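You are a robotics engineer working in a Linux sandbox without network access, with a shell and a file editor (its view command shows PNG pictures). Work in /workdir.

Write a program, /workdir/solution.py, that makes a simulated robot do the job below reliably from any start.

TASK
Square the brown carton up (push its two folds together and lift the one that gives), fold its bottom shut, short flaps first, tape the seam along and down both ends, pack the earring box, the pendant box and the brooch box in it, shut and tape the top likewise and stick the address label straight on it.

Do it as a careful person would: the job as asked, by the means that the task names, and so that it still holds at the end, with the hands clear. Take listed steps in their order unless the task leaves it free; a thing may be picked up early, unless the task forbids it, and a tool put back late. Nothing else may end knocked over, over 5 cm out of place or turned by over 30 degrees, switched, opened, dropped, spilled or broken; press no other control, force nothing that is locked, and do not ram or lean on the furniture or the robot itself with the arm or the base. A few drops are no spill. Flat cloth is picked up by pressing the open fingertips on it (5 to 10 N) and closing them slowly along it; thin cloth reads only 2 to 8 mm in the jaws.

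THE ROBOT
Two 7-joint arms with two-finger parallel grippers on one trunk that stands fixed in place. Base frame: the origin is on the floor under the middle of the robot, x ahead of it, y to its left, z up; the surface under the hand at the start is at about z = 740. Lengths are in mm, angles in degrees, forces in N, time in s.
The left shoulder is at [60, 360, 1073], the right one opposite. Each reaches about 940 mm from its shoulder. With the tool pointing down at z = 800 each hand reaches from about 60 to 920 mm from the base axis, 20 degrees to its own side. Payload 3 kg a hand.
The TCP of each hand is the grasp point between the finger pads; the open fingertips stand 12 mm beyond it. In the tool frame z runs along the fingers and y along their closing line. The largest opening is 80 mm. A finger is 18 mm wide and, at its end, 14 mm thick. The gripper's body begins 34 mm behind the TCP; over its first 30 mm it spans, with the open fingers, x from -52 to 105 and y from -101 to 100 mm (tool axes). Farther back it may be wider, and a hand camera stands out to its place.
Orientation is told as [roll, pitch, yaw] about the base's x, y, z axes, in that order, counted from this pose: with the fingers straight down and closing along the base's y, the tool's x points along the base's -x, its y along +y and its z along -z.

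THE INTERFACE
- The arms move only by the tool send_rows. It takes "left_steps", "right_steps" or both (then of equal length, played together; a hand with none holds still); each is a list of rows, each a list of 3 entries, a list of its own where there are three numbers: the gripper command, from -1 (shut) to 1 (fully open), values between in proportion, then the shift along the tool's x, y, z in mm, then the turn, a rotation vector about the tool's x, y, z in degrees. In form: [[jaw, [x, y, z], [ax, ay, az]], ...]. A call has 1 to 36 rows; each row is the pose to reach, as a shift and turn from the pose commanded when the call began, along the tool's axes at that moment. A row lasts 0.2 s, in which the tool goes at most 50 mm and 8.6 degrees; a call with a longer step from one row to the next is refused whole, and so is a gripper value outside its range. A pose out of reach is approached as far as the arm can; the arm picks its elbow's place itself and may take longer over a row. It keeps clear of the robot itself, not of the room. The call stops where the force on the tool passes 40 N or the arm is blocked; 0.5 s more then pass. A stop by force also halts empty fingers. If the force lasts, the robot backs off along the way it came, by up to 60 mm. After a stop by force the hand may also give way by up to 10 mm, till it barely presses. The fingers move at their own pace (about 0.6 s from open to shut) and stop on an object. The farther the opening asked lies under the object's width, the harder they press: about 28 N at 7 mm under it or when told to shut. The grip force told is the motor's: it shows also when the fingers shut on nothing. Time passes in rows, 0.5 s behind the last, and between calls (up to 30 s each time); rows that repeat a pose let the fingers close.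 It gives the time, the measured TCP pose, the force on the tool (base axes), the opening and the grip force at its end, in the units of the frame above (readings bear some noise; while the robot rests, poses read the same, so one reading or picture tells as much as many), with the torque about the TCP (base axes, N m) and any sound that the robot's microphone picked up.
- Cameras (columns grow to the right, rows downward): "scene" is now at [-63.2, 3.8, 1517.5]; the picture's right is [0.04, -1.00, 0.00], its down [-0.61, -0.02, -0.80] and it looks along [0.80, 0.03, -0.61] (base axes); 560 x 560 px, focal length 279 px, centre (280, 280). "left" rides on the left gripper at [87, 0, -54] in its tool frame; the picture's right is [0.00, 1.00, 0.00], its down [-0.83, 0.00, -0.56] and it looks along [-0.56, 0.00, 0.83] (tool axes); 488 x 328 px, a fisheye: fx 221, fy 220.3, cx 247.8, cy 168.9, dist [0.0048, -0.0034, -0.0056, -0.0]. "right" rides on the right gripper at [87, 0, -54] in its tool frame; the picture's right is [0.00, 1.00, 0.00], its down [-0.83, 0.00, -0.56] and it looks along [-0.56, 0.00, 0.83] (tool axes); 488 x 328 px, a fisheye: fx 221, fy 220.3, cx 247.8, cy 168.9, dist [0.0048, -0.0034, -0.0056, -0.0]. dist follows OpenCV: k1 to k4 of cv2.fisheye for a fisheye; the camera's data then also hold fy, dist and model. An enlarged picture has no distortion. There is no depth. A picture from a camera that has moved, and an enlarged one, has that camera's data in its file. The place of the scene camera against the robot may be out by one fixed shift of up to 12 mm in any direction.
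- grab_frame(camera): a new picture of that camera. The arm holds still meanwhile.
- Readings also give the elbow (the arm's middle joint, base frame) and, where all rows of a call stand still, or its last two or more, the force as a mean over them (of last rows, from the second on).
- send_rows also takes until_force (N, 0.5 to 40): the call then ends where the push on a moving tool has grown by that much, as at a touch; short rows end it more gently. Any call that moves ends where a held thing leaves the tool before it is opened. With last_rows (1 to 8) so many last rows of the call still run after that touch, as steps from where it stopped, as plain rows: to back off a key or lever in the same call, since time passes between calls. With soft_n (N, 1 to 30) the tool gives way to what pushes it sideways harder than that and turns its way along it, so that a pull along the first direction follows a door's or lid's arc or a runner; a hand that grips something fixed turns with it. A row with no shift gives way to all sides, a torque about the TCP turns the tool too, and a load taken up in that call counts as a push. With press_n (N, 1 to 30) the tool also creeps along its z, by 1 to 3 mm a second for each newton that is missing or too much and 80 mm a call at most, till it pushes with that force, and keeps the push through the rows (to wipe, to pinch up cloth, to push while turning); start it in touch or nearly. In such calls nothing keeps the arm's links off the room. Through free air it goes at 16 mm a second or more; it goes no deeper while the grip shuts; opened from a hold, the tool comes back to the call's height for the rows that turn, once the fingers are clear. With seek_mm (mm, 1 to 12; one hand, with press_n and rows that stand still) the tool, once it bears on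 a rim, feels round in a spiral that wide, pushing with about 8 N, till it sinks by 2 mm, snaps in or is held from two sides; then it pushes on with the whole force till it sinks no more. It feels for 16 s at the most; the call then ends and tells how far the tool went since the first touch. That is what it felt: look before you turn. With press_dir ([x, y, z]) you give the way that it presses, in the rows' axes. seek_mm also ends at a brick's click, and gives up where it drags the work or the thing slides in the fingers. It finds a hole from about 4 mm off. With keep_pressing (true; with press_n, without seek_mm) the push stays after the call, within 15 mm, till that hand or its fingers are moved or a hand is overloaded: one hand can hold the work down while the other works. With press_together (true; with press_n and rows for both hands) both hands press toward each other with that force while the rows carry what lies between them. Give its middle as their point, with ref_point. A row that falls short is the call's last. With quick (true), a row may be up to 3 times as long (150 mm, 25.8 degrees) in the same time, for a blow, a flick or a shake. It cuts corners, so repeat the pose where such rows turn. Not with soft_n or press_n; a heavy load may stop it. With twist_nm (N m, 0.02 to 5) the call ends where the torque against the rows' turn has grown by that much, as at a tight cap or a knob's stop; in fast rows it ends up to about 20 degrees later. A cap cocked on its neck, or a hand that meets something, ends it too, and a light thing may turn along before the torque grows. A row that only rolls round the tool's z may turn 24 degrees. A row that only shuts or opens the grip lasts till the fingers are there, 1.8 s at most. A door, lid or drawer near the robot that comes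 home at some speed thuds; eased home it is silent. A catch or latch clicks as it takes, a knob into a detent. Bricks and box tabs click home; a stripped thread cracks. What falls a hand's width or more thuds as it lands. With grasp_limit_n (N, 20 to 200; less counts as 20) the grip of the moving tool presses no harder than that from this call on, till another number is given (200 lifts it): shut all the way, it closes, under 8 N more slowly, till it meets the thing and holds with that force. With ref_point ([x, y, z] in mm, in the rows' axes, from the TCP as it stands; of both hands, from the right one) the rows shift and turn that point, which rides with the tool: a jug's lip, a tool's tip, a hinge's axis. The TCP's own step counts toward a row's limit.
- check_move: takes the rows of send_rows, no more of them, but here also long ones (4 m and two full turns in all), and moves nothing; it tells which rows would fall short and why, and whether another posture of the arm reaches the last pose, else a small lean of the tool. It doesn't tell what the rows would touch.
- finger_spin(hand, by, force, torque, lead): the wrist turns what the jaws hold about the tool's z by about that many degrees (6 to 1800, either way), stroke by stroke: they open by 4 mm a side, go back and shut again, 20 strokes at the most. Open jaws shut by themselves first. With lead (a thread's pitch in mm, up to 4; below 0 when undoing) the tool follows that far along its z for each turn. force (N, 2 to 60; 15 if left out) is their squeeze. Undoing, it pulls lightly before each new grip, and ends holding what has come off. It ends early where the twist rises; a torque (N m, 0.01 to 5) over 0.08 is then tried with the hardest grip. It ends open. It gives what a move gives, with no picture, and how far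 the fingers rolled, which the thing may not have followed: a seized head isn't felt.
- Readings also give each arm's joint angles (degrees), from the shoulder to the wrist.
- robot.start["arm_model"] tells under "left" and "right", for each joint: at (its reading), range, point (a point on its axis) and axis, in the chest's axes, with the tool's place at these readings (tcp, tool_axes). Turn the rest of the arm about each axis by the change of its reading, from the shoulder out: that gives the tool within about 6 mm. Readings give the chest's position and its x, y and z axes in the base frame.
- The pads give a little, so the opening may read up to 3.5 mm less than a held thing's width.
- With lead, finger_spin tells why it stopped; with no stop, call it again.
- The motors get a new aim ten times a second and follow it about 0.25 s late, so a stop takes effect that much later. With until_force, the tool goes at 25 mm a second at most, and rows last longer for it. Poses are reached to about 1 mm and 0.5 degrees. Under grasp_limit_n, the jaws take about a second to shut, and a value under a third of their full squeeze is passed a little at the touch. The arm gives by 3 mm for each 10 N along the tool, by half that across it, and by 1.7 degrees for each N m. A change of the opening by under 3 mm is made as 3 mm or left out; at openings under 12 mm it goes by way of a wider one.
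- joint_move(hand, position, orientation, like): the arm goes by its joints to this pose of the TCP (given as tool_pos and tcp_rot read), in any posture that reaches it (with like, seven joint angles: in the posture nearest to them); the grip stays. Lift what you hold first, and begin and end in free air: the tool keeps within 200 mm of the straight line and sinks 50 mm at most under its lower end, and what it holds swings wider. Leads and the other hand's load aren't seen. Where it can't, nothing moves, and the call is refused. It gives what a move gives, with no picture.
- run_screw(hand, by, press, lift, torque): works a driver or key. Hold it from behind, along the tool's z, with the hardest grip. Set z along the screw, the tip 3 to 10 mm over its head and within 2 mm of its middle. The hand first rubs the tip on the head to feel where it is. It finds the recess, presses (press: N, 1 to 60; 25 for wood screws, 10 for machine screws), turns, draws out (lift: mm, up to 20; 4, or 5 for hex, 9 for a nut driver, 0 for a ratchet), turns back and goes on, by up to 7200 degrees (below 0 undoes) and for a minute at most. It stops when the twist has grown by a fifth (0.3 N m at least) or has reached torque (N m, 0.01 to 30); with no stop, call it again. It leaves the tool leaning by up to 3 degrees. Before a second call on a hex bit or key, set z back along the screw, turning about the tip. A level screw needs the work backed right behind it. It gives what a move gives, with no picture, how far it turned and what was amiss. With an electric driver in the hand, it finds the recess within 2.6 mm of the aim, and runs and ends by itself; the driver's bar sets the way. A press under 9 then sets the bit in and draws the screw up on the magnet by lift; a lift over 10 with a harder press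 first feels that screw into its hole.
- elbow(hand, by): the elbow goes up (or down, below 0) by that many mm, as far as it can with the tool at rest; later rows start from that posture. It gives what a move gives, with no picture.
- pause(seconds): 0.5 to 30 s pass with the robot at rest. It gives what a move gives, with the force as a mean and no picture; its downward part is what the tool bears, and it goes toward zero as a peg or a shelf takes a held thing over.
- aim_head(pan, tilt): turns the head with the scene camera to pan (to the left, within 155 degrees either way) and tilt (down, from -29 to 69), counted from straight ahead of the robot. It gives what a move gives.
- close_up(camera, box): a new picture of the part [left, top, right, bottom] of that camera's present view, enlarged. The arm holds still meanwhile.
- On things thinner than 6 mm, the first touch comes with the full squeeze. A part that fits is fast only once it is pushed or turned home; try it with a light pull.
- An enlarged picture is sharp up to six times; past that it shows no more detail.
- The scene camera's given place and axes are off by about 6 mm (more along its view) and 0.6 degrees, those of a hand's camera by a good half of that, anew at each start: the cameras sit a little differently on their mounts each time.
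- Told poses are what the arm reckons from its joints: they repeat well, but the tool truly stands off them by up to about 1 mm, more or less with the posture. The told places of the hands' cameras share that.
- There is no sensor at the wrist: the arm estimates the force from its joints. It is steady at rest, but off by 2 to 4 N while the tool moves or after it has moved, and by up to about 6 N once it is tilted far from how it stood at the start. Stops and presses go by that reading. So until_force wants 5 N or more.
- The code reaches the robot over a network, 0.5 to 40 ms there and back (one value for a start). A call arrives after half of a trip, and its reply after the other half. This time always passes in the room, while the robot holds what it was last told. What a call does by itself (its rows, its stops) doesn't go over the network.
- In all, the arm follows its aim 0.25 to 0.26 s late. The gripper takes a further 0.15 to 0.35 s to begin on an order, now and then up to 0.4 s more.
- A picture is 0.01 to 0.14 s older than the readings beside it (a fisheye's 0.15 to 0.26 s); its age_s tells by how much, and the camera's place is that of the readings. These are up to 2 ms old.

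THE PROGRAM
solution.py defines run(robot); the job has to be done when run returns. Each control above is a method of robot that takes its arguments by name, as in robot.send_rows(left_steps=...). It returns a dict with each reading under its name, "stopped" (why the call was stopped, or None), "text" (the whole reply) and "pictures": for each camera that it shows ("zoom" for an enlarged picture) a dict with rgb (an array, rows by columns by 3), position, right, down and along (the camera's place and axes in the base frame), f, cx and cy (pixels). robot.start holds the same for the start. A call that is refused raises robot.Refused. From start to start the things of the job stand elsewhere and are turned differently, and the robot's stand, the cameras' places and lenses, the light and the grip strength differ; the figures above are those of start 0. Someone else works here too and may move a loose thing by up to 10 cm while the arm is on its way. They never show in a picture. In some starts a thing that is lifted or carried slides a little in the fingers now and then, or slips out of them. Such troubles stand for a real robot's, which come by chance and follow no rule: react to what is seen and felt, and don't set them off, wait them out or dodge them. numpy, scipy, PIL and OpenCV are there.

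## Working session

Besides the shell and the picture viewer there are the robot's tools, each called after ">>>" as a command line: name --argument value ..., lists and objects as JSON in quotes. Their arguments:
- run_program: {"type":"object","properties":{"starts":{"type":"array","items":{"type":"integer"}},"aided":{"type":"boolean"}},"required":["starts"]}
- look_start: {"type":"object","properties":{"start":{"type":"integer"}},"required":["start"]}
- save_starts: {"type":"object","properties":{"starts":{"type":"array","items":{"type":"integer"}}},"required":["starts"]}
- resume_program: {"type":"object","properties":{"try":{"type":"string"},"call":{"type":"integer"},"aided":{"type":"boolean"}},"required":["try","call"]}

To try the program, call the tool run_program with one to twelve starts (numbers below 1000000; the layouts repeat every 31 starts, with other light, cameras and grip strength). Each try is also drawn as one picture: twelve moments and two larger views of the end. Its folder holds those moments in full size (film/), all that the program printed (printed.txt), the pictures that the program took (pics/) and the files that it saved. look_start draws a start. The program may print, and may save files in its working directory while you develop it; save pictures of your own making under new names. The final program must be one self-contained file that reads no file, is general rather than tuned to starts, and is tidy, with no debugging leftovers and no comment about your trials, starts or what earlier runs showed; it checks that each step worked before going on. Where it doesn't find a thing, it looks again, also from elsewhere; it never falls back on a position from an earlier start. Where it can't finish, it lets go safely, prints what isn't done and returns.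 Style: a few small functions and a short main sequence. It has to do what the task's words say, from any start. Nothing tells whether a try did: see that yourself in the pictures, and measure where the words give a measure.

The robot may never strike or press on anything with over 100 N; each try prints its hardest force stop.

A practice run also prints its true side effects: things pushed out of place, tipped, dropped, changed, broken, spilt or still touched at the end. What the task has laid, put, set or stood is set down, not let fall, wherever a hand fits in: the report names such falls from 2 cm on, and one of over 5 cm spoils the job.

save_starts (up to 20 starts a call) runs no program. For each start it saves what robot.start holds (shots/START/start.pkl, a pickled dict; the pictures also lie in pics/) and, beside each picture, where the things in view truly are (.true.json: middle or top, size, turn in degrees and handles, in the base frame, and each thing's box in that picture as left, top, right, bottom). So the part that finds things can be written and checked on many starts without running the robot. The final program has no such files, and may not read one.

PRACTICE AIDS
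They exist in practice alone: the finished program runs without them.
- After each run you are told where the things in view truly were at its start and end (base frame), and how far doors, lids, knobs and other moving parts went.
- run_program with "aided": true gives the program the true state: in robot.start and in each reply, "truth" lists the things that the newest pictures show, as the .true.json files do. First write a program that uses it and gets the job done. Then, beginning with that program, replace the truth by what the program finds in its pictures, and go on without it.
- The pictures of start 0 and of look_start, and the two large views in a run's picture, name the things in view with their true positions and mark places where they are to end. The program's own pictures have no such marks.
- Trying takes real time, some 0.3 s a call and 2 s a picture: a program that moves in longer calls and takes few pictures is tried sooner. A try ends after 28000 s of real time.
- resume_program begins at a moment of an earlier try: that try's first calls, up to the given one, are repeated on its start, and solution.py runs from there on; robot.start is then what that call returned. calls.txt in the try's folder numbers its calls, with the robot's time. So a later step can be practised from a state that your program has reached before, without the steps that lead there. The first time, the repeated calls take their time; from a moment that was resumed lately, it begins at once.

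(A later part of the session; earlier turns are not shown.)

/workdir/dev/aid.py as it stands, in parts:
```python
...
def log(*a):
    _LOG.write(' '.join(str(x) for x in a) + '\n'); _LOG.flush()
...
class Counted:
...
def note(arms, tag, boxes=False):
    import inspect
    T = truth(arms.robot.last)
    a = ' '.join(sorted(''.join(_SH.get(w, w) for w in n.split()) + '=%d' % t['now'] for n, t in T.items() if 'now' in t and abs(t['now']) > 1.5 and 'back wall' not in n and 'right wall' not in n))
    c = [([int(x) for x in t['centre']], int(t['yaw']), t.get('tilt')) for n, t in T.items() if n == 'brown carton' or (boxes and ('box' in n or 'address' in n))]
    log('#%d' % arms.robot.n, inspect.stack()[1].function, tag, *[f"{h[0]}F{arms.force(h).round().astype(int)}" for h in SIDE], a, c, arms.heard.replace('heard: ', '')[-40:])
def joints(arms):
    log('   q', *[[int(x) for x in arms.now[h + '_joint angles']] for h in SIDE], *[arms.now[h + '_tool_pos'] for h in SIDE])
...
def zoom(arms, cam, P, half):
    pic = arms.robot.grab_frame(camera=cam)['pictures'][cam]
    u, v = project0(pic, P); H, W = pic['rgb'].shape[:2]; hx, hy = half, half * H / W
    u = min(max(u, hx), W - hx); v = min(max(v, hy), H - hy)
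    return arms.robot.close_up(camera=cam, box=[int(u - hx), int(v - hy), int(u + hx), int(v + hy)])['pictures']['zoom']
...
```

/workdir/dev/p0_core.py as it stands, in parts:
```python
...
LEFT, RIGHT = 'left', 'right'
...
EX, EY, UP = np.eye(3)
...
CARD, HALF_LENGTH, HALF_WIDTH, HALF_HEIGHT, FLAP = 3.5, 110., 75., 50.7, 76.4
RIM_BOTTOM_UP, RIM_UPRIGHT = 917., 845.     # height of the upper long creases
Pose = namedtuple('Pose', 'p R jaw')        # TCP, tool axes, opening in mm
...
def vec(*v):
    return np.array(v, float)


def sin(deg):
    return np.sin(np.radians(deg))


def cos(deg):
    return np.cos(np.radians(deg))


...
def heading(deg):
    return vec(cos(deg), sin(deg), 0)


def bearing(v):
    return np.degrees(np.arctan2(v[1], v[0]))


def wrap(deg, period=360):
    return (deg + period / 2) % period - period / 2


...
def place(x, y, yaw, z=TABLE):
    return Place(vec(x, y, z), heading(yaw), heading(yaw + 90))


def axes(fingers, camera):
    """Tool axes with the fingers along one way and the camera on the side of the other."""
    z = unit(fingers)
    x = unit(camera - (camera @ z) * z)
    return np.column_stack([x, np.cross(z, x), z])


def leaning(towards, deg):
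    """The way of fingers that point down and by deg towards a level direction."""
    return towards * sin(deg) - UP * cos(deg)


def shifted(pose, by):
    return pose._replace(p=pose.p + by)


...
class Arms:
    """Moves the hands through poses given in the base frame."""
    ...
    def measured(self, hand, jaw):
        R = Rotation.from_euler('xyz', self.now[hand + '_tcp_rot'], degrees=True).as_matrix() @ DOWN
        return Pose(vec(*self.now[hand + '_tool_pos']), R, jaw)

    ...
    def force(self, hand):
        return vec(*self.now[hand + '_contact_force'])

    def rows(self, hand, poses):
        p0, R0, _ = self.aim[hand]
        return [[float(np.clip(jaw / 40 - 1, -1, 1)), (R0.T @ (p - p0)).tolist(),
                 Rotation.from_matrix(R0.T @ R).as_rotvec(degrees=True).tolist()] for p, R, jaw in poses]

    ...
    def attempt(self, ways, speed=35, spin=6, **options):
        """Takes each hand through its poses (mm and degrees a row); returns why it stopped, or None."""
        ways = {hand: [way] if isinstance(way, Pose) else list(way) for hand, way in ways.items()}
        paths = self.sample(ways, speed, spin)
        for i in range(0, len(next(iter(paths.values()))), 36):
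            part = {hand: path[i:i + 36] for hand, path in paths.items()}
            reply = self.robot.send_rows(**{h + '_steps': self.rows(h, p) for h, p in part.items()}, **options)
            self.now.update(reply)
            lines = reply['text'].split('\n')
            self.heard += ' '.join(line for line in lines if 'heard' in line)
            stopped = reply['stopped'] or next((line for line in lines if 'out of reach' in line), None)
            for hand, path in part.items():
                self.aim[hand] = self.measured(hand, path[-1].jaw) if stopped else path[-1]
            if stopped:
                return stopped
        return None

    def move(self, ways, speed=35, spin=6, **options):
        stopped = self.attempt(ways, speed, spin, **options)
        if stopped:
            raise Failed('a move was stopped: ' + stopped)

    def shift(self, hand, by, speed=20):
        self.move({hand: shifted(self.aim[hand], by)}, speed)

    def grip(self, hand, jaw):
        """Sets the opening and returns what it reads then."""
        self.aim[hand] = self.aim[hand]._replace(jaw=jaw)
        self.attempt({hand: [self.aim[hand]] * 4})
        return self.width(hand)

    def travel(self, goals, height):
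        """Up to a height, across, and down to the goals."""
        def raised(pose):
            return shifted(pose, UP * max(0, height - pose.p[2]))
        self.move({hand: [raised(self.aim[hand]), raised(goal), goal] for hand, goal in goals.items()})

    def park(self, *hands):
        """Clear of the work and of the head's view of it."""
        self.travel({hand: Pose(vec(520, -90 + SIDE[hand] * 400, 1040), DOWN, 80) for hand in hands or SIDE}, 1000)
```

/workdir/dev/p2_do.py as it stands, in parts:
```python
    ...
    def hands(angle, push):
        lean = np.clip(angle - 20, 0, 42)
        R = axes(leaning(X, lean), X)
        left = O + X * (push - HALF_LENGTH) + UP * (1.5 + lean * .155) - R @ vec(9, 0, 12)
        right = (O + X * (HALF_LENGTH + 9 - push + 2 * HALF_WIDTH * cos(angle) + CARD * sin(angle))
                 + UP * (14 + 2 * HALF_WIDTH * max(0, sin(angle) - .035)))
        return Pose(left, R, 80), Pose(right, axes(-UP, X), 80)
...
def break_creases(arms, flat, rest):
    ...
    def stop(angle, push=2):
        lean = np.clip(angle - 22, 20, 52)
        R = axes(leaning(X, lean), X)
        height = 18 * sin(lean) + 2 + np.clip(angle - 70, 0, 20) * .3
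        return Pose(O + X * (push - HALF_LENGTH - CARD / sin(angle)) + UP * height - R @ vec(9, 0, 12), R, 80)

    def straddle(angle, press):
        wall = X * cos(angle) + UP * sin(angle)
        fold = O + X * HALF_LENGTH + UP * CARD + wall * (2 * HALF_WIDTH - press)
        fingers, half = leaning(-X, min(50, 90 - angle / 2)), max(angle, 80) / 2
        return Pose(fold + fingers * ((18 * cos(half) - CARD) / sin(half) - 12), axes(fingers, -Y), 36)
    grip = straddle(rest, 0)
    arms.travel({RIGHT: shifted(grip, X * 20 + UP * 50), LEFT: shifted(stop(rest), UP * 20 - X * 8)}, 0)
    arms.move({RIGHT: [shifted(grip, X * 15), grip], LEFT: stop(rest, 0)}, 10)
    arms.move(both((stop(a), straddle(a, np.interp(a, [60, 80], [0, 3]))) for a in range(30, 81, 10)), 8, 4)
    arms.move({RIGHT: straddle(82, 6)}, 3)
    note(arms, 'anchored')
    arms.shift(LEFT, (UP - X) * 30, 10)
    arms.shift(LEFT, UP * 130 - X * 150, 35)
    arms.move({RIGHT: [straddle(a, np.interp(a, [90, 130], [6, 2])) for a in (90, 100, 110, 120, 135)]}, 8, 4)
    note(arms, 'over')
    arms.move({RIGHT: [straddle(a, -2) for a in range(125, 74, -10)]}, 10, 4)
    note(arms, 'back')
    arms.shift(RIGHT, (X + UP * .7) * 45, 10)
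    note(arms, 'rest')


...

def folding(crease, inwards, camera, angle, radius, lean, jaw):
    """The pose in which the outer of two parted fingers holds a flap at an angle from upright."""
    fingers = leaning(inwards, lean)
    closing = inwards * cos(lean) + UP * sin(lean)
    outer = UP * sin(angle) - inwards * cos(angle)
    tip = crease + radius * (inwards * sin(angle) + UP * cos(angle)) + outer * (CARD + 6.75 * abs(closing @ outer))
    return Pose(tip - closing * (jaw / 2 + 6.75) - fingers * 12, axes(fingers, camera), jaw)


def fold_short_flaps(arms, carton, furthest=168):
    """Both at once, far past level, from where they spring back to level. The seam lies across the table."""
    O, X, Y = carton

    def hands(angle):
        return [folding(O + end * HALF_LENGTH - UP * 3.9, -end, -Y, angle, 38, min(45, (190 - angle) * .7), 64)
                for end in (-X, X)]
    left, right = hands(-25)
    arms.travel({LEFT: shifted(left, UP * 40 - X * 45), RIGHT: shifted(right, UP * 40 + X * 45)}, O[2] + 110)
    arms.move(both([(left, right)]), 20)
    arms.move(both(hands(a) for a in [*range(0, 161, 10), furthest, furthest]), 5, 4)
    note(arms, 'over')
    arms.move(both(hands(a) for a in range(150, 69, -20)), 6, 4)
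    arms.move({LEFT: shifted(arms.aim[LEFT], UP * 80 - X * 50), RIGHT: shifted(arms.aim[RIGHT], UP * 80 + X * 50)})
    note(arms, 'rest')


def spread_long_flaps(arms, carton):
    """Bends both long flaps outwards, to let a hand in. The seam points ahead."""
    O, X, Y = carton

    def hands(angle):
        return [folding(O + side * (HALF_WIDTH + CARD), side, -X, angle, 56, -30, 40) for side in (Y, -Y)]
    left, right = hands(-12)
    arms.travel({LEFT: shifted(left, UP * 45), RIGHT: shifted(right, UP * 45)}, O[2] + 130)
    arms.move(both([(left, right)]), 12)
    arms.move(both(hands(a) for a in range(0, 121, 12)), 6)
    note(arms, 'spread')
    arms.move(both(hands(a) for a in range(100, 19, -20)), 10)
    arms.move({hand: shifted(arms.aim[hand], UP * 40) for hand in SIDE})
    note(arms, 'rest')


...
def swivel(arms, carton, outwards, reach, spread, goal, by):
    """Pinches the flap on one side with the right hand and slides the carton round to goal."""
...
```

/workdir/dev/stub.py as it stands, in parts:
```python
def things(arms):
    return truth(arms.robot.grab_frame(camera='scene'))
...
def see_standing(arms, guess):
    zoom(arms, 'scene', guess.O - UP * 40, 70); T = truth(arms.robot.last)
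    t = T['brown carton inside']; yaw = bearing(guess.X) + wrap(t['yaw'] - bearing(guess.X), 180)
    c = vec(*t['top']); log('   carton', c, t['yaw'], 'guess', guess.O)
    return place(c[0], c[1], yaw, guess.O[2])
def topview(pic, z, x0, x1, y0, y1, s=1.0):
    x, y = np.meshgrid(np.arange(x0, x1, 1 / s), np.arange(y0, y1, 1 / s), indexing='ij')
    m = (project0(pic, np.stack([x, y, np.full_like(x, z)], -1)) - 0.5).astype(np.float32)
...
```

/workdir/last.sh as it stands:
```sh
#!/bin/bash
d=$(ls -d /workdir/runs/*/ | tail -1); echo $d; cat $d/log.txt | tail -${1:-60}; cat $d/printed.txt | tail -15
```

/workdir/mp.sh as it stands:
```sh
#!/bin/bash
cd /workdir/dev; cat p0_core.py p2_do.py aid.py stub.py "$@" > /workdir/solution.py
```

>>> run_program --starts '[21]' --aided true

```text
start 21: the program ran to its end; ended at 59 s after 26 calls; force stops 0; side effects: carton right is still touched; carton back is still touched; picture: runs/035_start21/film.png
truly, at the start (base frame, mm): brown carton middle [643.0, -160.0, 742.0], turned -92.0 degrees; earring box middle [590.0, 136.0, 755.0], turned 4.0 degrees; brown carton inside top [598.0, -158.0, 818.0], turned -92.0 degrees; pendant box middle [768.0, 72.0, 754.0], turned -57.0 degrees; brooch box middle [768.0, 191.0, 756.0], turned -169.0 degrees; address label middle [873.0, 54.0, 815.0], turned -94.0 degrees; brown carton back bottom flap middle [548.0, -306.0, 751.0], turned to 0.0 degrees (shut 90.0, open 0.0); brown carton back wall middle [637.0, -310.0, 751.0], turned to 178.0 degrees (shut 90.0, open 0.0); brown carton front bottom flap middle [554.0, -156.0, 742.0], turned to 0.0 degrees (shut 90.0, open 0.0); brown carton left bottom flap middle [559.0, -121.0, 748.0],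 turned to 0.0 degrees (shut 90.0, open 0.0); brown carton left wall middle [644.0, -125.0, 748.0], turned to 2.0 degrees (shut 90.0, open 0.0); brown carton back top flap middle [725.0, -313.0, 751.0], turned to 0.0 degrees (shut 90.0, open 0.0); brown carton front top flap middle [731.0, -164.0, 742.0], turned to 0.0 degrees (shut 90.0, open 0.0); brown carton left top flap middle [729.0, -128.0, 748.0], turned to 0.0 degrees (shut 90.0, open 0.0); label feeder middle [899.0, 52.0, 777.0], turned -94.0 degrees
truly, at the end (base frame, mm): brown carton middle [623.0, -175.0, 742.0], turned -90.0 degrees; earring box middle [590.0, 136.0, 755.0], turned 4.0 degrees; brown carton inside top [578.0, -175.0, 818.0], turned -90.0 degrees; pendant box middle [768.0, 72.0, 754.0], turned -57.0 degrees; brooch box middle [768.0, 191.0, 756.0], turned -169.0 degrees; address label middle [873.0, 54.0, 815.0], turned -94.0 degrees; brown carton right wall middle [622.0, -257.0, 813.0], turned to 113.3 degrees (shut 90.0, open 0.0); brown carton back wall middle [623.0, -115.0, 883.0], turned to 66.7 degrees (shut 90.0, open 0.0); brown carton right top flap middle [707.0, -257.0, 813.0], turned to -0.0 degrees (shut 90.0, open 0.0); brown carton right bottom flap middle [537.0, -257.0, 813.0], turned to -0.0 degrees (shut 90.0, open 0.0); brown carton back top flap middle [712.0, -115.0, 883.0], turned to 0.0 degrees (shut 90.0, open 0.0); brown carton back bottom flap middle [534.0, -115.0, 883.0], turned to 0.0 degrees (shut 90.0, open 0.0); brown carton front top flap middle [711.0, -175.0, 742.0], turned to 0.1 degrees (shut 90.0, open 0.0); brown carton front bottom flap middle [534.0, -175.0, 742.0], turned to 0.1 degrees (shut 90.0, open 0.0); brown carton left wall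 middle [623.0, -33.0, 812.0], turned to 113.3 degrees (shut 90.0, open 0.0); brown carton left bottom flap middle [538.0, -33.0, 812.0], turned to 0.0 degrees (shut 90.0, open 0.0)
truly, parts that move: brown carton back bottom flap turns from 90 (shut) to 0 (open) degrees: 0 at the start, 0 to 0 on the way, 0 at the end; brown carton back wall turns from 90 (shut) to 0 (open) degrees: 178 at the start, 66.7 to 178 on the way, 66.7 at the end; brown carton front bottom flap turns from 90 (shut) to 0 (open) degrees: 0 at the start, 0 to 0.1 on the way, 0.1 at the end; brown carton left bottom flap turns from 90 (shut) to 0 (open) degrees: 0 at the start, 0 to 0 on the way, 0 at the end; brown carton left wall turns from 90 (shut) to 0 (open) degrees: 2 at the start, 2 to 113.3 on the way, 113.3 at the end; brown carton back top flap turns from 90 (shut) to 0 (open) degrees: 0 at the start, 0 to 0 on the way, 0 at the end; brown carton front top flap turns from 90 (shut) to 0 (open) degrees: 0 at the start, 0 to 0.1 on the way, 0.1 at the end; brown carton left top flap turns from 90 (shut) to 0 (open) degrees: 0 at the start, 0 to 0 on the way, 0 at the end
```

```bash
cd /workdir && ./last.sh | tail -n +7
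```

```text
#24 run FAILED a move was stopped: stopped in row 12 (right hand): the held thing left the tool; the commanded pose is now the measured one lF[ 1 -1  0] rF[1 0 2] Lw=113 [([623, -175, 742], -90, 0)] 
   q [-6, 23, 19, 118, 64, 49, 52] [-5, 21, 13, 121, 44, 42, -28] [621.8, 126.6, 919.6] [622.7, -227.3, 886.2]
```

```bash
cd /workdir && python3 - <<'E'
s=open('dev/p0_core.py').read()
a=s.index("        for i in range(0, len(next(iter(paths.values()))), 36):"); b=s.index("    def move(self")
s=s[:a]+"""        while any(paths.values()):
            part = {hand: path[:36] for hand, path in paths.items()}
            reply = self.robot.send_rows(**{h + '_steps': self.rows(h, p) for h, p in part.items()}, **options)
            self.now.update(reply)
            lines = reply['text'].split('\\n')
            self.heard += ' '.join(line for line in lines if 'heard' in line)
            stopped = reply['stopped'] or next((line for line in lines if 'out of reach' in line), None)
            for hand, path in part.items():
                self.aim[hand] = self.measured(hand, path[-1].jaw) if stopped else path[-1]
            done = 36
            if stopped:
                # Card that slides out from between parted fingers was never held: go on.
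                parted = re.search(r'row (\\d+) \\((left|right) hand\\): the held thing left', stopped)
                if not parted or self.aim[parted[2]].jaw == 0:
                    return stopped
                done = int(parted[1]) - 1
            paths = {hand: path[done:] for hand, path in paths.items()}
        return None

"""+s[b:]
s="import re\n"+s
open('dev/p0_core.py','w').write(s)
E
./mp.sh m1.py
```

```text
(no output)
```

>>> run_program --starts '[21]' --aided true

```text
start 21: the program ran to its end; ended at 72 s after 32 calls; force stops 1, the hardest at 40 N; side effects: earring box is still touched; picture: runs/036_start21/film.png
truly, at the start (base frame, mm): brown carton middle [643.0, -160.0, 742.0], turned -92.0 degrees; earring box middle [590.0, 136.0, 755.0], turned 4.0 degrees; brown carton inside top [598.0, -158.0, 818.0], turned -92.0 degrees; pendant box middle [768.0, 72.0, 754.0], turned -57.0 degrees; brooch box middle [768.0, 191.0, 756.0], turned -169.0 degrees; address label middle [873.0, 54.0, 815.0], turned -94.0 degrees; brown carton back bottom flap middle [548.0, -306.0, 751.0], turned to 0.0 degrees (shut 90.0, open 0.0); brown carton back wall middle [637.0, -310.0, 751.0], turned to 178.0 degrees (shut 90.0, open 0.0); brown carton front bottom flap middle [554.0, -156.0, 742.0], turned to 0.0 degrees (shut 90.0, open 0.0); brown carton left bottom flap middle [559.0, -121.0, 748.0], turned to 0.0 degrees (shut 90.0, open 0.0); brown carton left wall middle [644.0, -125.0, 748.0], turned to 2.0 degrees (shut 90.0, open 0.0); brown carton back top flap middle [725.0, -313.0, 751.0], turned to 0.0 degrees (shut 90.0, open 0.0); brown carton front top flap middle [731.0, -164.0, 742.0], turned to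 0.0 degrees (shut 90.0, open 0.0); brown carton left top flap middle [729.0, -128.0, 748.0], turned to 0.0 degrees (shut 90.0, open 0.0); label feeder middle [899.0, 52.0, 777.0], turned -94.0 degrees
truly, at the end (base frame, mm): brown carton middle [623.0, 27.0, 742.0], turned -90.0 degrees; earring box middle [592.0, 164.0, 755.0], turned 0.0 degrees; brown carton inside top [578.0, 27.0, 818.0], turned -90.0 degrees; pendant box middle [794.0, 144.0, 754.0], turned -110.0 degrees; brooch box middle [772.0, 206.0, 756.0], turned -176.0 degrees; address label middle [873.0, 54.0, 815.0], turned -94.0 degrees; brown carton left wall middle [623.0, 70.0, 778.0], turned to 25.6 degrees (shut 90.0, open 0.0); brown carton left top flap middle [708.0, 70.0, 778.0], turned to 0.0 degrees (shut 90.0, open 0.0); brown carton left bottom flap middle [538.0, 70.0, 778.0], turned to 0.0 degrees (shut 90.0, open 0.0); brown carton right wall middle [622.0, -152.0, 774.0], turned to 25.6 degrees (shut 90.0, open 0.0); brown carton right top flap middle [707.0, -152.0, 774.0], turned to -0.0 degrees (shut 90.0, open 0.0); brown carton right bottom flap middle [537.0, -151.0, 774.0], turned to -0.0 degrees (shut 90.0, open 0.0); brown carton back wall middle [622.0, -108.0, 810.0], turned to 154.4 degrees (shut 90.0, open 0.0); brown carton front top flap middle [712.0, 27.0, 742.0], turned to 0.3 degrees (shut 90.0, open 0.0); brown carton front bottom flap middle [534.0, 27.0, 742.0], turned to 0.1 degrees (shut 90.0, open 0.0); brown carton back top flap middle [711.0, -108.0, 810.0], turned to 0.0 degrees (shut 90.0, open 0.0)
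truly, parts that move: brown carton back bottom flap turns from 90 (shut) to 0 (open) degrees: 0 at the start, 0 to 0 on the way, 0 at the end; brown carton back wall turns from 90 (shut) to 0 (open) degrees: 178 at the start, 101.3 to 178 on the way, 154.4 at the end; brown carton front bottom flap turns from 90 (shut) to 0 (open) degrees: 0 at the start, 0 to 0.1 on the way, 0.1 at the end; brown carton left bottom flap turns from 90 (shut) to 0 (open) degrees: 0 at the start, 0 to 0 on the way, 0 at the end; brown carton left wall turns from 90 (shut) to 0 (open) degrees: 2 at the start, 2 to 78.7 on the way, 25.6 at the end; brown carton back top flap turns from 90 (shut) to 0 (open) degrees: 0 at the start, 0 to 0 on the way, 0 at the end; brown carton front top flap turns from 90 (shut) to 0 (open) degrees: 0 at the start, 0 to 0.3 on the way, 0.3 at the end; brown carton left top flap turns from 90 (shut) to 0 (open) degrees: 0 at the start, 0 to 0 on the way, 0 at the end
```

```bash
cd /workdir && ./last.sh | tail -n +7
```

```text
#25 break_creases over lF[ 1  1 -1] rF[1 0 1] Lw=29 [([623, 27, 753], -90, 6)] 
#26 break_creases back lF[1 1 0] rF[0 1 1] Lw=25 [([623, 27, 742], -90, 0)] 
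#27 break_creases rest lF[ 1  1 -1] rF[0 0 1] Lw=25 [([623, 27, 742], -90, 0)] 
#30 run FAILED a move was stopped: stopped in row 23 (right hand): the force on the tool passed its limit at 40 N (the readings are from after the stop); the commanded pose is now the measured one lF[1 2 4] rF[0 0 3] Lw=25 [([623, 27, 742], -90, 0)] 
   q [-18, 46, 27, 109, 81, 70, -61] [-27, 48, 17, 106, 70, 85, -61] [625.6, 96.4, 868.7] [623.2, -263.5, 840.8]
```

```bash
cd /workdir && head -6 runs/036_start21/log.txt; head -6 runs/035_start21/log.txt; sed -n 18,27p runs/036_start21/calls.txt; cat runs/011_start21/log.txt | cut -c1-170 | tail -28
```

```text
#8 run dragged lF[-1  0 -1] rF[-1  0  1]  [([621, -178, 742], -90, 0)] 
#11 raise_fold pushed lF[-5 28  7] rF[  1 -25   1] Lw=2 [([623, -178, 742], -91, 0)] 
#13 raise_fold raised lF[0 7 6] rF[ 1 -5  2] Lw=78 [([622, -178, 747], -91, 3)] 
#15 raise_fold let go lF[ 1  0 -1] rF[0 1 0] Lw=26 [([622, -178, 742], -90, 0)] 
#21 break_creases anchored lF[0 7 0] rF[-1 -7 12] Lw=78 [([622, -174, 742], -90, 0)] 
#25 break_creases over lF[ 1  1 -1] rF[1 0 1] Lw=29 [([623, 27, 753], -90, 6)] 
#8 run dragged lF[-1  0 -1] rF[-1 -1  1]  [([621, -178, 742], -90, 0)] 
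#11 raise_fold pushed lF[-5 27  6] rF[  1 -26   2] Lw=2 [([623, -179, 742], -91, 0)] 
#13 raise_fold raised lF[-1  6  6] rF[ 0 -4  2] Lw=78 [([622, -178, 747], -90, 3)] 
#15 raise_fold let go lF[ 1  0 -2] rF[-1  0  0] Lw=25 [([622, -180, 742], -90, 0)] 
#21 break_creases anchored lF[-1  6  0] rF[-2 -6 13] Lw=79 [([622, -177, 742], -90, 0)] 
#24 run FAILED a move was stopped: stopped in row 12 (right hand): the held thing left the tool; the commanded pose is now the measured one lF[ 1 -1  0] rF[1 0 2] Lw=113 [([623, -175, 742], -90, 0)] 
18 43.7 s send_rows
19 45.8 s send_rows
20 51.3 s send_rows
21 52.2 s send_rows
22 53.8 s send_rows
23 54.8 s send_rows
24 56.5 s send_rows
25 60.6 s send_rows
26 64.8 s send_rows
27 66.5 s send_rows
rel l [648.8 -34.9 755. ] F [0.7 4.9 7.6] r [ 635.4 -374.1  878.2] F [-0.2 -0.4  1.3] Lw=50 Rw=50 [([643, -160, 752], -92.0, 1)]
rel l [648.7 -35.3 755. ] F [-0.2  6.7  9.7] r [ 635.  -383.6  872.5] F [-0.2  0.2  0.7] Lw=25 Rw=25 [([644, -160, 746], -92.0, 2)]
rel l [647.4 -37.9 755.1] F [0.3 0.8 8. ] r [ 634.6 -394.4  867.6] F [0.  0.9 1.9] Lw=24 Rw=24 [([643, -162, 746], -92.0, 2)]
rel l [647.4 -37.8 755.1] F [0.2 1.  7.6] r [ 634.3 -404.   862.9] F [0.  0.  1.5] Lw=24 Rw=24 [([643, -162, 746], -92.0, 2)]
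rel l [647.4 -37.9 755.1] F [0.4 1.  7.2] r [ 634.  -414.1  857.6] F [-0.4 -2.1  1.2] Lw=24 Rw=24 [([643, -162, 746], -92.0, 2)]
rel l [647.4 -37.8 755.1] F [0.4 1.  7.9] r [ 633.5 -424.2  853.1] F [-0.1 -1.2  0.8] Lw=24 Rw=24 [([643, -162, 746], -92.0, 2)]
FAR left [-2.1 -2.7 -4.4] ['left_grip_width: 80.0', 'left_gripper_force: 0.1', 'right_grip_width: 80.0', 'right_gripper_force: 0.2']
rel l [647.4 -17.6 760.6] F [ 0.1 -0.9  0.8] r [ 633.6 -424.1  853. ] F [-0.2 -1.4  0.8] Lw=25 Rw=25 [([643, -162, 742], -92.0, 0)]
wait l [647.5 -17.6 760.6] F [-0.3 -1.   0.9] r [ 633.6 -424.1  853. ] F [-0.1 -1.5  0.8] Lw=25 Rw=25 [([643, -162, 742], -92.0, 0)]
```

```bash
cd /workdir && python3 - <<'E'
s=open('dev/p2_do.py').read()
s=s.replace("""        lean = np.clip(angle - 22, 20, 52)
        R = axes(leaning(X, lean), X)
        height = 18 * sin(lean) + 2 + np.clip(angle - 70, 0, 20) * .3
""","""        lean = np.clip(angle - 22, 20, 58)
        R = axes(leaning(X, lean), X)
        height = 2 + max(18 * sin(lean), 61 * sin(lean) - 55 * cos(lean) + 3)
""")
s=s.replace("""    arms.move({RIGHT: straddle(82, 6)}, 3)
    note(arms, 'anchored')
""","""    arms.move({LEFT: stop(86), RIGHT: straddle(86, 4)}, 4)
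    press = 4
    for _ in range(3):      # the table's friction takes over from the left hand
        note(arms, 'press %.1f' % press)
        press += np.clip((24 - arms.force(RIGHT)[2]) / 3, -3, 4)
        arms.move({RIGHT: straddle(86, press)}, 3)
    note(arms, 'anchored %.1f' % press)
""")
s=s.replace("""    arms.move({RIGHT: [straddle(a, np.interp(a, [90, 130], [6, 2])) for a in (90, 100, 110, 120, 135)]}, 8, 4)
""","""    note(arms, 'left off')
    for a in (95, 105, 115, 125, 135):
        arms.move({RIGHT: straddle(a, np.interp(a, [95, 135], [press, 2]))}, 8, 4)
        note(arms, a)
""")
open('dev/p2_do.py','w').write(s)
E
./mp.sh m1.py
```

```text
(no output)
```

>>> run_program --starts '[21]' --aided true

```text
start 21: the program ran to its end; ended at 294 s after 125 calls; force stops 1, the hardest at 45 N; side effects: none; picture: runs/037_start21/film.png
truly, at the start (base frame, mm): brown carton middle [643.0, -160.0, 742.0], turned -92.0 degrees; earring box middle [590.0, 136.0, 755.0], turned 4.0 degrees; brown carton inside top [598.0, -158.0, 818.0], turned -92.0 degrees; pendant box middle [768.0, 72.0, 754.0], turned -57.0 degrees; brooch box middle [768.0, 191.0, 756.0], turned -169.0 degrees; address label middle [873.0, 54.0, 815.0], turned -94.0 degrees; brown carton back bottom flap middle [548.0, -306.0, 751.0], turned to 0.0 degrees (shut 90.0, open 0.0); brown carton back wall middle [637.0, -310.0, 751.0], turned to 178.0 degrees (shut 90.0, open 0.0); brown carton front bottom flap middle [554.0, -156.0, 742.0], turned to 0.0 degrees (shut 90.0, open 0.0); brown carton left bottom flap middle [559.0, -121.0, 748.0], turned to 0.0 degrees (shut 90.0, open 0.0); brown carton left wall middle [644.0, -125.0, 748.0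], turned to 2.0 degrees (shut 90.0, open 0.0); brown carton back top flap middle [725.0, -313.0, 751.0], turned to 0.0 degrees (shut 90.0, open 0.0); brown carton front top flap middle [731.0, -164.0, 742.0], turned to 0.0 degrees (shut 90.0, open 0.0); brown carton left top flap middle [729.0, -128.0, 748.0], turned to 0.0 degrees (shut 90.0, open 0.0); label feeder middle [899.0, 52.0, 777.0], turned -94.0 degrees
truly, at the end (base frame, mm): brown carton middle [637.0, -258.0, 792.0], turned 177.0 degrees; earring box middle [590.0, 136.0, 755.0], turned 4.0 degrees; brown carton inside top [640.0, -181.0, 748.0], turned 177.0 degrees; pendant box middle [768.0, 72.0, 754.0], turned -57.0 degrees; brooch box middle [768.0, 191.0, 756.0], turned -169.0 degrees; address label middle [873.0, 54.0, 815.0], turned -94.0 degrees; brown carton front top flap middle [637.0, -258.0, 881.0], turned to 0.9 degrees (shut 90.0, open 0.0); brown carton back top flap middle [641.0, -105.0, 881.0], turned to 0.4 degrees (shut 90.0, open 0.0); brown carton left top flap middle [751.0, -186.0, 877.0], turned to 0.0 degrees (shut 90.0, open 0.0); brown carton right top flap middle [527.0, -176.0, 877.0], turned to 0.2 degrees (shut 90.0, open 0.0); brown carton back wall middle [641.0, -105.0, 792.0], turned to 91.1 degrees (shut 90.0, open 0.0); brown carton left wall middle [751.0, -186.0, 792.0], turned to 88.9 degrees (shut 90.0, open 0.0); brown carton right wall middle [527.0, -176.0, 792.0], turned to 88.9 degrees (shut 90.0, open 0.0); brown carton back bottom flap middle [639.0, -143.0, 742.0], turned to 90.2 degrees (shut 90.0, open 0.0); brown carton front bottom flap middle [639.0, -220.0, 742.0], turned to 90.2 degrees (shut 90.0, open 0.0); brown carton left bottom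 flap middle [712.0, -185.0, 746.0], turned to 89.9 degrees (shut 90.0, open 0.0)
truly, parts that move: brown carton back bottom flap turns from 90 (shut) to 0 (open) degrees: 0 at the start, 0 to 90.3 on the way, 90.2 at the end; brown carton back wall turns from 90 (shut) to 0 (open) degrees: 178 at the start, 45 to 178 on the way, 91.1 at the end; brown carton front bottom flap turns from 90 (shut) to 0 (open) degrees: 0 at the start, 0 to 90.3 on the way, 90.2 at the end; brown carton left bottom flap turns from 90 (shut) to 0 (open) degrees: 0 at the start, 0 to 159.2 on the way, 89.9 at the end; brown carton left wall turns from 90 (shut) to 0 (open) degrees: 2 at the start, 2 to 135 on the way, 88.9 at the end; brown carton back top flap turns from 90 (shut) to 0 (open) degrees: 0 at the start, -0.1 to 0.9 on the way, 0.4 at the end; brown carton front top flap turns from 90 (shut) to 0 (open) degrees: 0 at the start, 0 to 1.6 on the way, 0.9 at the end; brown carton left top flap turns from 90 (shut) to 0 (open) degrees: 0 at the start, 0 to 0 on the way, 0 at the end
```

```bash
cd /workdir && ./last.sh | tail -n +6
```

```text
#21 break_creases press 4.0 lF[-2  8  0] rF[ 0 -4  6] Lw=82 [([623, -175, 742], -90, 0)] 
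#22 break_creases press 8.0 lF[ 0  7 -1] rF[-1 -5 13] Lw=82 [([623, -175, 742], -90, 0)] 
#23 break_creases press 11.5 lF[ 0  6 -2] rF[-3 -6 23] Lw=81 [([623, -175, 742], -90, 0)] 
#24 break_creases anchored 11.8 lF[ 0  6 -2] rF[-3 -6 23] Lw=81 [([623, -175, 742], -90, 0)] 
#26 break_creases left off lF[ 1  0 -1] rF[-4 -6 24] Lw=81 [([623, -175, 742], -90, 0)] 
#27 break_creases 95 lF[1 0 0] rF[-4 -5 26] Lw=90 [([623, -175, 742], -90, 0)] 
#28 break_creases 105 lF[1 0 0] rF[-1  2 22] Lw=101 [([623, -175, 742], -90, 0)] 
#29 break_creases 115 lF[1 0 0] rF[ 0  5 19] Lw=112 [([623, -175, 742], -90, 0)] 
#31 break_creases 125 lF[ 2  0 -1] rF[-1  2  4] Lw=126 [([622, -184, 742], -90, 0)] 
#32 break_creases 135 lF[ 2  0 -1] rF[ 0 -2  5] Lw=135 [([623, -182, 742], -90, 0)] 
#32 break_creases over lF[ 2  0 -1] rF[ 0 -2  5] Lw=135 [([623, -182, 742], -90, 0)] 
#33 break_creases back lF[ 2  0 -1] rF[0 0 2] Lw=75 [([623, -178, 742], -90, 0)] 
#34 break_creases rest lF[ 2  0 -1] rF[0 0 0] Lw=75 [([623, -178, 742], -90, 0)] 
#39 stand_up squeezed lF[ 0 15 -1] rF[  0 -15   3] Lw=90 [([625, -178, 742], -90, 0)] 
#40 roll_over rolled lF[ 0 15 -2] rF[  0 -14   1] Lw=89 [([566, -180, 901], -90, 90)] 
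#43 roll_over set down lF[ 1 -1 -1] rF[ 0 -1  1] Lw=89 [([564, -180, 866], -90, 90)] 
   q [-7, 59, 32, 89, 82, 62, 34] [-26, 54, 11, 88, 68, 94, 37] [683.0, -22.8, 867.0] [686.4, -338.1, 867.0]
   carton [ 641. -179.  911.] -90.0 guess [ 640. -180.  917.]
#46 run stands lF[-1  0  0] rF[1 1 1] Lw=89 [([564, -180, 866], -90, 90)] 
#50 fold_short_flaps over lF[-1 -3  2] rF[0 2 4] Ft=1 Lb=159 Lw=89 Rb=160 [([565, -178, 866], -90, 90)] 
#52 fold_short_flaps rest lF[ 0  0 -2] rF[ 1 -1 -1] Lb=84 Lw=88 Rb=85 [([565, -177, 866], -90, 90)] 
   carton [ 641. -177.  911.] -90.0 guess [ 641. -179.  917.]
#59 swivel turned lF[-2  0  1] rF[0 0 2] Lb=84 Lw=87 Rb=85 [([636, -258, 866], 0, 90)] 
   carton [ 635. -181.  911.] 0.0 guess [ 635. -180.  917.]
#64 run swivelled lF[-1  1  0] rF[0 1 2] Lb=84 Lw=87 Rb=85 [([635, -258, 866], 0, 90)] 
#67 fold_long_flaps shut lF[2 3 7] rF[ 1 -4 11] Bb=90 Fb=90 Lb=90 Lw=88 Rb=90 [([635, -258, 866], -2, 90)] 
#69 fold_long_flaps rest lF[ 1 -1 -1] rF[0 0 0] Bb=44 Fb=44 Lb=87 Lw=88 Rb=87 [([634, -257, 866], -2, 90)] 
   carton [ 638. -181.  911.] -2.0 guess [ 635. -181.  917.]
#81 run gun lF[-1  0 -1] rF[ 2 -1 -4] Fb=44 Lb=87 Rb=87 [([634, -257, 866], -2, 90)] 
#83 tape_seam held lF[-1  2 15] rF[ 1 -1 -4] Bb=90 Fb=90 Lb=90 Lw=88 Rb=90 [([635, -258, 866], -2, 90)] 
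#85 tape_seam far end lF[-2  2 16] rF[ 7 -1 -3] Bb=90 Fb=90 Lb=90 Lw=88 Rb=90 [([634, -258, 866], -2, 90)] 
#87 tape_seam on top lF[-1  1 14] rF[1 0 9] Bb=90 Fb=90 Lb=90 Lw=88 Rb=90 [([634, -258, 866], -2, 90)] rip, rip, riprip, rip
#91 tape_seam along lF[-2  0  1] rF[-1  1  3] Bb=90 Fb=90 Lb=90 Lw=88 Rb=90 [([634, -257, 866], -2, 90)] prip, riprip, rip, rip, rip, riprip, rip
#95 tape_seam near end lF[-2  0 26] rF[-7  1 -2] Bb=90 Fb=90 Lb=90 Lw=88 Rb=90 [([635, -259, 866], -2, 90)] prip, rip, rip, rip, riprip, riprip, rip
#96 tape_seam cut lF[-2  1 25] rF[-6  0 -3] Bb=90 Fb=90 Lb=90 Lw=88 Rb=90 [([635, -259, 866], -2, 90)] , rip, rip, rip, riprip, riprip, ripsnap
#100 put_gun_back gun down lF[ 0  0 -1] rF[-1  0  0] Bb=90 Fb=90 Lb=90 Lw=88 Rb=90 [([635, -258, 866], -2, 90)] , rip, rip, rip, riprip, riprip, ripsnap
   carton [ 638. -181.  911.] -2.0 guess [ 638. -181.  917.]
#105 run taped lF[-2 -1  0] rF[0 0 1] Bb=90 Fb=90 Lb=90 Lw=88 [([635, -258, 866], -2, 90)] , rip, rip, rip, riprip, riprip, ripsnap
#108 flip squeezed lF[-2 12 -1] rF[  0 -12   3] Bb=90 Fb=90 Lb=90 Lw=88 [([636, -258, 866], -2, 90)] , rip, rip, rip, riprip, riprip, ripsnap
#109 roll_over rolled lF[ 1 11 -2] rF[  0 -11   1] Bb=90 Fb=90 Lb=90 Lw=88 [([673, -259, 930], -50, 90)] , rip, rip, rip, riprip, riprip, ripsnap
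#112 roll_over set down lF[ 1  0 -2] rF[ 0 -1  1] Bb=90 Fb=90 Lb=89 Lw=88 [([672, -259, 853], 88, 89)] , rip, rip, rip, riprip, riprip, ripsnap
#115 flip squeezed lF[-2 13  2] rF[ -1 -12   1] Bb=90 Fb=90 Lb=89 Lw=88 [([673, -258, 854], 87, 89)] , rip, rip, rip, riprip, riprip, ripsnap
#116 roll_over rolled lF[-2 13 -2] rF[  1 -12   1] Bb=90 Fb=90 Lb=89 Lw=88 [([637, -259, 889], 177, 90)] , rip, rip, rip, riprip, riprip, ripsnap
#119 roll_over set down lF[ 0  0 -2] rF[1 0 1] Bb=90 Fb=90 Lb=89 Lw=88 [([637, -258, 792], 177, 90)] , rip, rip, rip, riprip, riprip, ripsnap
   carton [ 640. -181.  748.] 177.0 guess [ 635. -180.  845.]
#122 run flipped lF[-2  0 -1] rF[0 0 0] Fb=90 [([637, -258, 792], 177, 90)] , rip, rip, rip, riprip, riprip, ripsnap
#123 run FAILED a move was stopped: stopped in row 16 (right hand): the force on the tool passed its limit at 45 N (the readings are from after the stop) (hand on the other arm); the commanded pose is now the measured one lF[-1  1 -2] rF[0 0 0] Bb=90 Fb=90 Lb=89 Lw=88 [([637, -258, 792], 177, 90)] , rip, rip, rip, riprip, riprip, ripsnap
   q [-3, 48, 50, 88, -10, 39, 34] [-35, 17, 41, 119, 29, 46, -11] [648.5, -120.6, 973.3] [643.0, -245.3, 974.6]
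```

```bash
cd /workdir
python3 - <<'E'
s=open('dev/p2_do.py').read()
s=s.replace('''def folding(crease, inwards, camera, angle, radius, lean, jaw):
    """The pose in which the outer of two parted fingers holds a flap at an angle from upright."""''','''def folding(crease, inwards, camera, angle, radius, lean, jaw, finger=1):
    """The pose in which the leading (1) or trailing (-1) fingertip holds a flap at an angle from upright."""''')
s=s.replace("tip - closing * (jaw / 2 + 6.75)","tip - closing * finger * (jaw / 2 + 6.75)")
s=s.replace("side, -X, angle, 56, -30, 40)","side, -X, angle, 56, -35, 56, -1)")
s=s.replace("""    left, right = hands(-12)
""","""    left, right = hands(-8)
""")
s=s.replace("furthest=168","furthest=174")
s+='''

# ----------------------------------------------------------------- packing

def box_grip(centre, camera, tilt, offset, jaw):
    """The pose that takes a box near its top, offset mm towards the hand's back, the fingers leaning by tilt."""
    return Pose(centre - camera * offset, axes(leaning(camera, tilt), camera), jaw)


def lower_in(arms, carton, width, camera, along, offset, height):
    """Sets the held box down in the carton: its middle along mm towards the camera's side, its top at height."""
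    def at(shift, z):
        return box_grip(vec(*carton.O[:2], z) + camera * shift, camera, 30, offset, 0)
    arms.travel({LEFT: at(along - 10, RIM_UPRIGHT + 60)}, RIM_UPRIGHT + 125)
    note(arms, 'over', 1)
    arms.move({LEFT: at(along - 8, RIM_UPRIGHT + 10)}, 8)
    note(arms, 'in', 1)
    arms.move({LEFT: at(along - 4, height + 40)}, 6)
    note(arms, 'in', 1)
    arms.move({LEFT: at(along, height + 20)}, 4)
    note(arms, 'in', 1)
    arms.move({LEFT: at(along, height + 2)}, 4)
    note(arms, 'down', 1); joints(arms)
    arms.grip(LEFT, width + 14)
    note(arms, 'open', 1)
    arms.move({LEFT: [at(along - 2, height + 20)._replace(jaw=width + 14), at(along - 10, RIM_UPRIGHT + 90)._replace(jaw=width + 14)]}, 10)
    note(arms, 'out', 1)
'''
open('dev/p2_do.py','w').write(s)
s=open('dev/stub.py').read()
s=s.replace("""    c = vec(*t['top']); log(""","""    c = vec(*t['top'])
    if 'brown carton' in T:
        w = vec(*T['brown carton']['centre']); n = heading(yaw + 90); c = w + n * 76.75 * np.sign((c - w) @ n)
    log(""")
open('dev/stub.py','w').write(s)
s=open('dev/aid.py').read()
s=s.replace("arms.heard.replace('heard: ', '')[-40:])","arms.heard.count('rip') or '', 'snap' if 'snap' in arms.heard else '', 'thud' if 'thud' in arms.heard else '')")
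open('dev/aid.py','w').write(s)
E
cat > dev/m2.py <<'E'
def run(robot):
    arms = Arms(Counted(robot)); y = -180
    try:
        c = see_standing(arms, place(635, y, 0, RIM_UPRIGHT)); note(arms, 'flipped')
        spread_long_flaps(arms, c); arms.park(); c = see_standing(arms, c)
        swivel(arms, c, -c.X, HALF_LENGTH, 0, (595, -95), -90 - bearing(c.X)); arms.park()
        c = see_standing(arms, place(595, -95, -90, RIM_UPRIGHT)); note(arms, 'ready')
        for name, w, cam, along, off, h in (('earring box', 52, c.Y, 47, 15, 773.5), ('pendant box', 52, -c.Y, 30, 0, 771.5), ('brooch box', 45, -c.Y, 25, 0, 803.5)):
            t = things(arms)[name]; top = vec(*t['centre'][:2], t['foot_top_z'][1])
            az = t['yaw'] + (90 if name != 'brooch box' else 0); az = wrap(az - 60, 180) + 60 if name != 'earring box' else wrap(az, 90)
            g = box_grip(top - UP * 2, heading(az), 30, off, w + 24); log(name, az)
            arms.travel({LEFT: shifted(g, UP * 50)}, 960); arms.move({LEFT: g}, 10); log(arms.grip(LEFT, 0)); joints(arms)
            arms.shift(LEFT, UP * 40, 10)
            lower_in(arms, c, w, cam, along, off, h - 2); arms.park(LEFT); c = see_standing(arms, c)
    except Failed as e:
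        note(arms, 'FAILED ' + str(e)); joints(arms); zoom(arms, 'scene', vec(640, y, 860), 90)
E
./mp.sh m2.py
```

```text
(no output)
```

>>> resume_program --try "037_start21" --call 122 --aided true

```text
start 21: the program ran to its end; ended at 373 s after 34 calls; force stops 0; side effects: earring box broken; earring box is still touched; carton right top is still touched; carton front top is still touched; picture: runs/038_start21/film.png
truly, at the start (base frame, mm): brown carton middle [643.0, -160.0, 742.0], turned -92.0 degrees; earring box middle [590.0, 136.0, 755.0], turned 4.0 degrees; brown carton inside top [598.0, -158.0, 818.0], turned -92.0 degrees; pendant box middle [768.0, 72.0, 754.0], turned -57.0 degrees; brooch box middle [768.0, 191.0, 756.0], turned -169.0 degrees; address label middle [873.0, 54.0, 815.0], turned -94.0 degrees; brown carton back bottom flap middle [548.0, -306.0, 751.0], turned to 0.0 degrees (shut 90.0, open 0.0); brown carton back wall middle [637.0, -310.0, 751.0], turned to 178.0 degrees (shut 90.0, open 0.0); brown carton front bottom flap middle [554.0, -156.0, 742.0], turned to 0.0 degrees (shut 90.0, open 0.0); brown carton left bottom flap middle [559.0, -121.0, 748.0], turned to 0.0 degrees (shut 90.0, open 0.0); brown carton left wall middle [644.0, -125.0, 748.0], turned to 2.0 degrees (shut 90.0, open 0.0); brown carton back top flap middle [725.0, -313.0, 751.0], turned to 0.0 degrees (shut 90.0, open 0.0); brown carton front top flap middle [731.0, -164.0, 742.0], turned to 0.0 degrees (shut 90.0, open 0.0); brown carton left top flap middle [729.0, -128.0, 748.0], turned to 0.0 degrees (shut 90.0, open 0.0); label feeder middle [899.0, 52.0, 777.0], turned -94.0 degrees
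truly, at the end (base frame, mm): brown carton middle [516.0, -95.0, 792.0], turned 88.0 degrees; earring box middle [641.0, -105.0, 775.0], turned -1.0 degrees; brown carton inside top [592.0, -97.0, 748.0], turned 88.0 degrees; pendant box middle [768.0, 72.0, 754.0], turned -57.0 degrees; brooch box middle [768.0, 191.0, 756.0], turned -169.0 degrees; address label middle [873.0, 54.0, 815.0], turned -94.0 degrees; brown carton back wall middle [669.0, -97.0, 792.0], turned to 91.2 degrees (shut 90.0, open 0.0); brown carton back bottom flap middle [631.0, -96.0, 742.0], turned to 90.0 degrees (shut 90.0, open 0.0); brown carton front bottom flap middle [554.0, -96.0, 742.0], turned to 90.1 degrees (shut 90.0, open 0.0); brown carton left bottom flap middle [590.0, -170.0, 746.0], turned to 89.8 degrees (shut 90.0, open 0.0); brown carton right bottom flap middle [595.0, -22.0, 745.0], turned to 89.8 degrees (shut 90.0, open 0.0); brown carton back top flap middle [701.0, -98.0, 864.0], turned to -56.5 degrees (shut 90.0, open 0.0); brown carton left wall middle [589.0, -208.0, 792.0], turned to 88.8 degrees (shut 90.0, open 0.0); brown carton right wall middle [596.0, 16.0, 792.0], turned to 88.8 degrees (shut 90.0, open 0.0); brown carton left top flap middle [589.0, -208.0, 877.0], turned to 0.0 degrees (shut 90.0, open 0.0); brown carton right top flap middle [596.0, 14.0, 877.0], turned to 2.7 degrees (shut 90.0, open 0.0)
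truly, parts that move: brown carton back bottom flap turns from 90 (shut) to 0 (open) degrees: 0 at the start, 0 to 90.3 on the way, 90 at the end; brown carton back wall turns from 90 (shut) to 0 (open) degrees: 178 at the start, 45 to 178 on the way, 91.2 at the end; brown carton front bottom flap turns from 90 (shut) to 0 (open) degrees: 0 at the start, 0 to 90.3 on the way, 90.1 at the end; brown carton left bottom flap turns from 90 (shut) to 0 (open) degrees: 0 at the start, 0 to 159.2 on the way, 89.8 at the end; brown carton left wall turns from 90 (shut) to 0 (open) degrees: 2 at the start, 2 to 135 on the way, 88.8 at the end; brown carton back top flap turns from 90 (shut) to 0 (open) degrees: 0 at the start, -112.5 to 0.9 on the way, -56.5 at the end; brown carton front top flap turns from 90 (shut) to 0 (open) degrees: 0 at the start, -115.7 to 1.6 on the way, -62.9 at the end; brown carton left top flap turns from 90 (shut) to 0 (open) degrees: 0 at the start, 0 to 0 on the way, 0 at the end
```

```bash
cd /workdir && ./last.sh | sed 's/Bb=90 Fb=90//' 
```

```text
/workdir/runs/038_start21/
   carton [ 641.  -181.4  792. ] 177.0 guess [ 635. -180.  845.]
#2 run flipped lF[-2  0 -1] rF[0 0 0] Fb=90 [([637, -258, 792], 177, 90)]   
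#5 spread_long_flaps spread lF[-2  2  4] rF[-1 -1  6] Bb=90 Bt=-112 Fb=90 Ft=-115 Lb=89 Lw=88 [([636, -262, 792], 177, 90)]   
#7 spread_long_flaps rest lF[ 0  0 -2] rF[ 0 -1  1] Bb=90 Bt=-56 Fb=90 Ft=-52 Lb=89 Lw=88 [([636, -262, 792], 177, 90)]   
   carton [ 640.  -185.4  792. ] 177.0 guess [ 641.  -181.4  845. ]
#16 swivel turned lF[-2  0 -1] rF[-1  0  2] Bb=89 Bt=-56 Fb=90 Ft=-52 Lb=89 Lw=88 [([517, -96, 793], 89, 90)]   
   carton [592.7 -97.3 792. ] 89.0 guess [595. -95. 845.]
#21 run ready lF[-2  0  0] rF[ 0 -1  1] Ft=-52 Lb=89 Lw=88 Rb=89 [([516, -96, 792], 89, 90)]   
earring box -4.0
45.6
   q [-19, 39, 35, 126, -118, 24, -65] [15, -11, -30, 134, -7, 55, -10] [566.1, 159.1, 767.6] [519.3, -490.4, 1040.0]
#28 lower_in over lF[-1  0 -2] rF[0 0 2] Bb=89 Bt=-56 Fb=90 Ft=-52 Lb=89 Lw=88 [([516, -96, 792], 89, 90), ([630, -98, 893], -1, 1), ([768, 72, 754], -57, 0), ([768, 191, 756], -169, 0), ([873, 54, 815], -94, 0)]   
#29 lower_in in lF[-2  0 -1] rF[0 0 2] Bb=89 Bt=-56 Fb=90 Ft=-52 Lb=89 Lw=88 [([516, -96, 792], 89, 90), ([631, -98, 843], -1, 1), ([768, 72, 754], -57, 0), ([768, 191, 756], -169, 0), ([873, 54, 815], -94, 0)]   
#30 lower_in in lF[-2  0  0] rF[0 0 2] Bb=89 Bt=-56 Fb=90 Lb=89 Lw=88 Rb=89 [([516, -96, 792], 89, 90), ([636, -98, 799], -1, 1), ([768, 72, 754], -57, 0), ([768, 191, 756], -169, 0), ([873, 54, 815], -94, 0)]   
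#31 lower_in in lF[-1  0 -2] rF[ 0 -1  1] Bb=89 Bt=-56 Fb=90 Lb=89 Lw=88 Rb=89 [([516, -96, 792], 89, 90), ([640, -98, 779], -1, 1), ([768, 72, 754], -57, 0), ([768, 191, 756], -169, 0), ([873, 54, 815], -94, 0)]   
#32 run FAILED a move was stopped: stopped in row 5 (left hand): the arm was blocked (forearm on something outside); the commanded pose is now the measured one lF[-1  2 -2] rF[1 0 2] Bb=90 Bt=-56 Fb=90 Lb=89 Lw=88 Rb=89 Rt=2 [([516, -95, 792], 88, 90)]   
   q [13, 55, 33, 91, -85, 39, -83] [15, -11, -30, 134, -7, 55, -10] [625.7, -104.2, 787.2] [519.1, -490.4, 1040.1]
```

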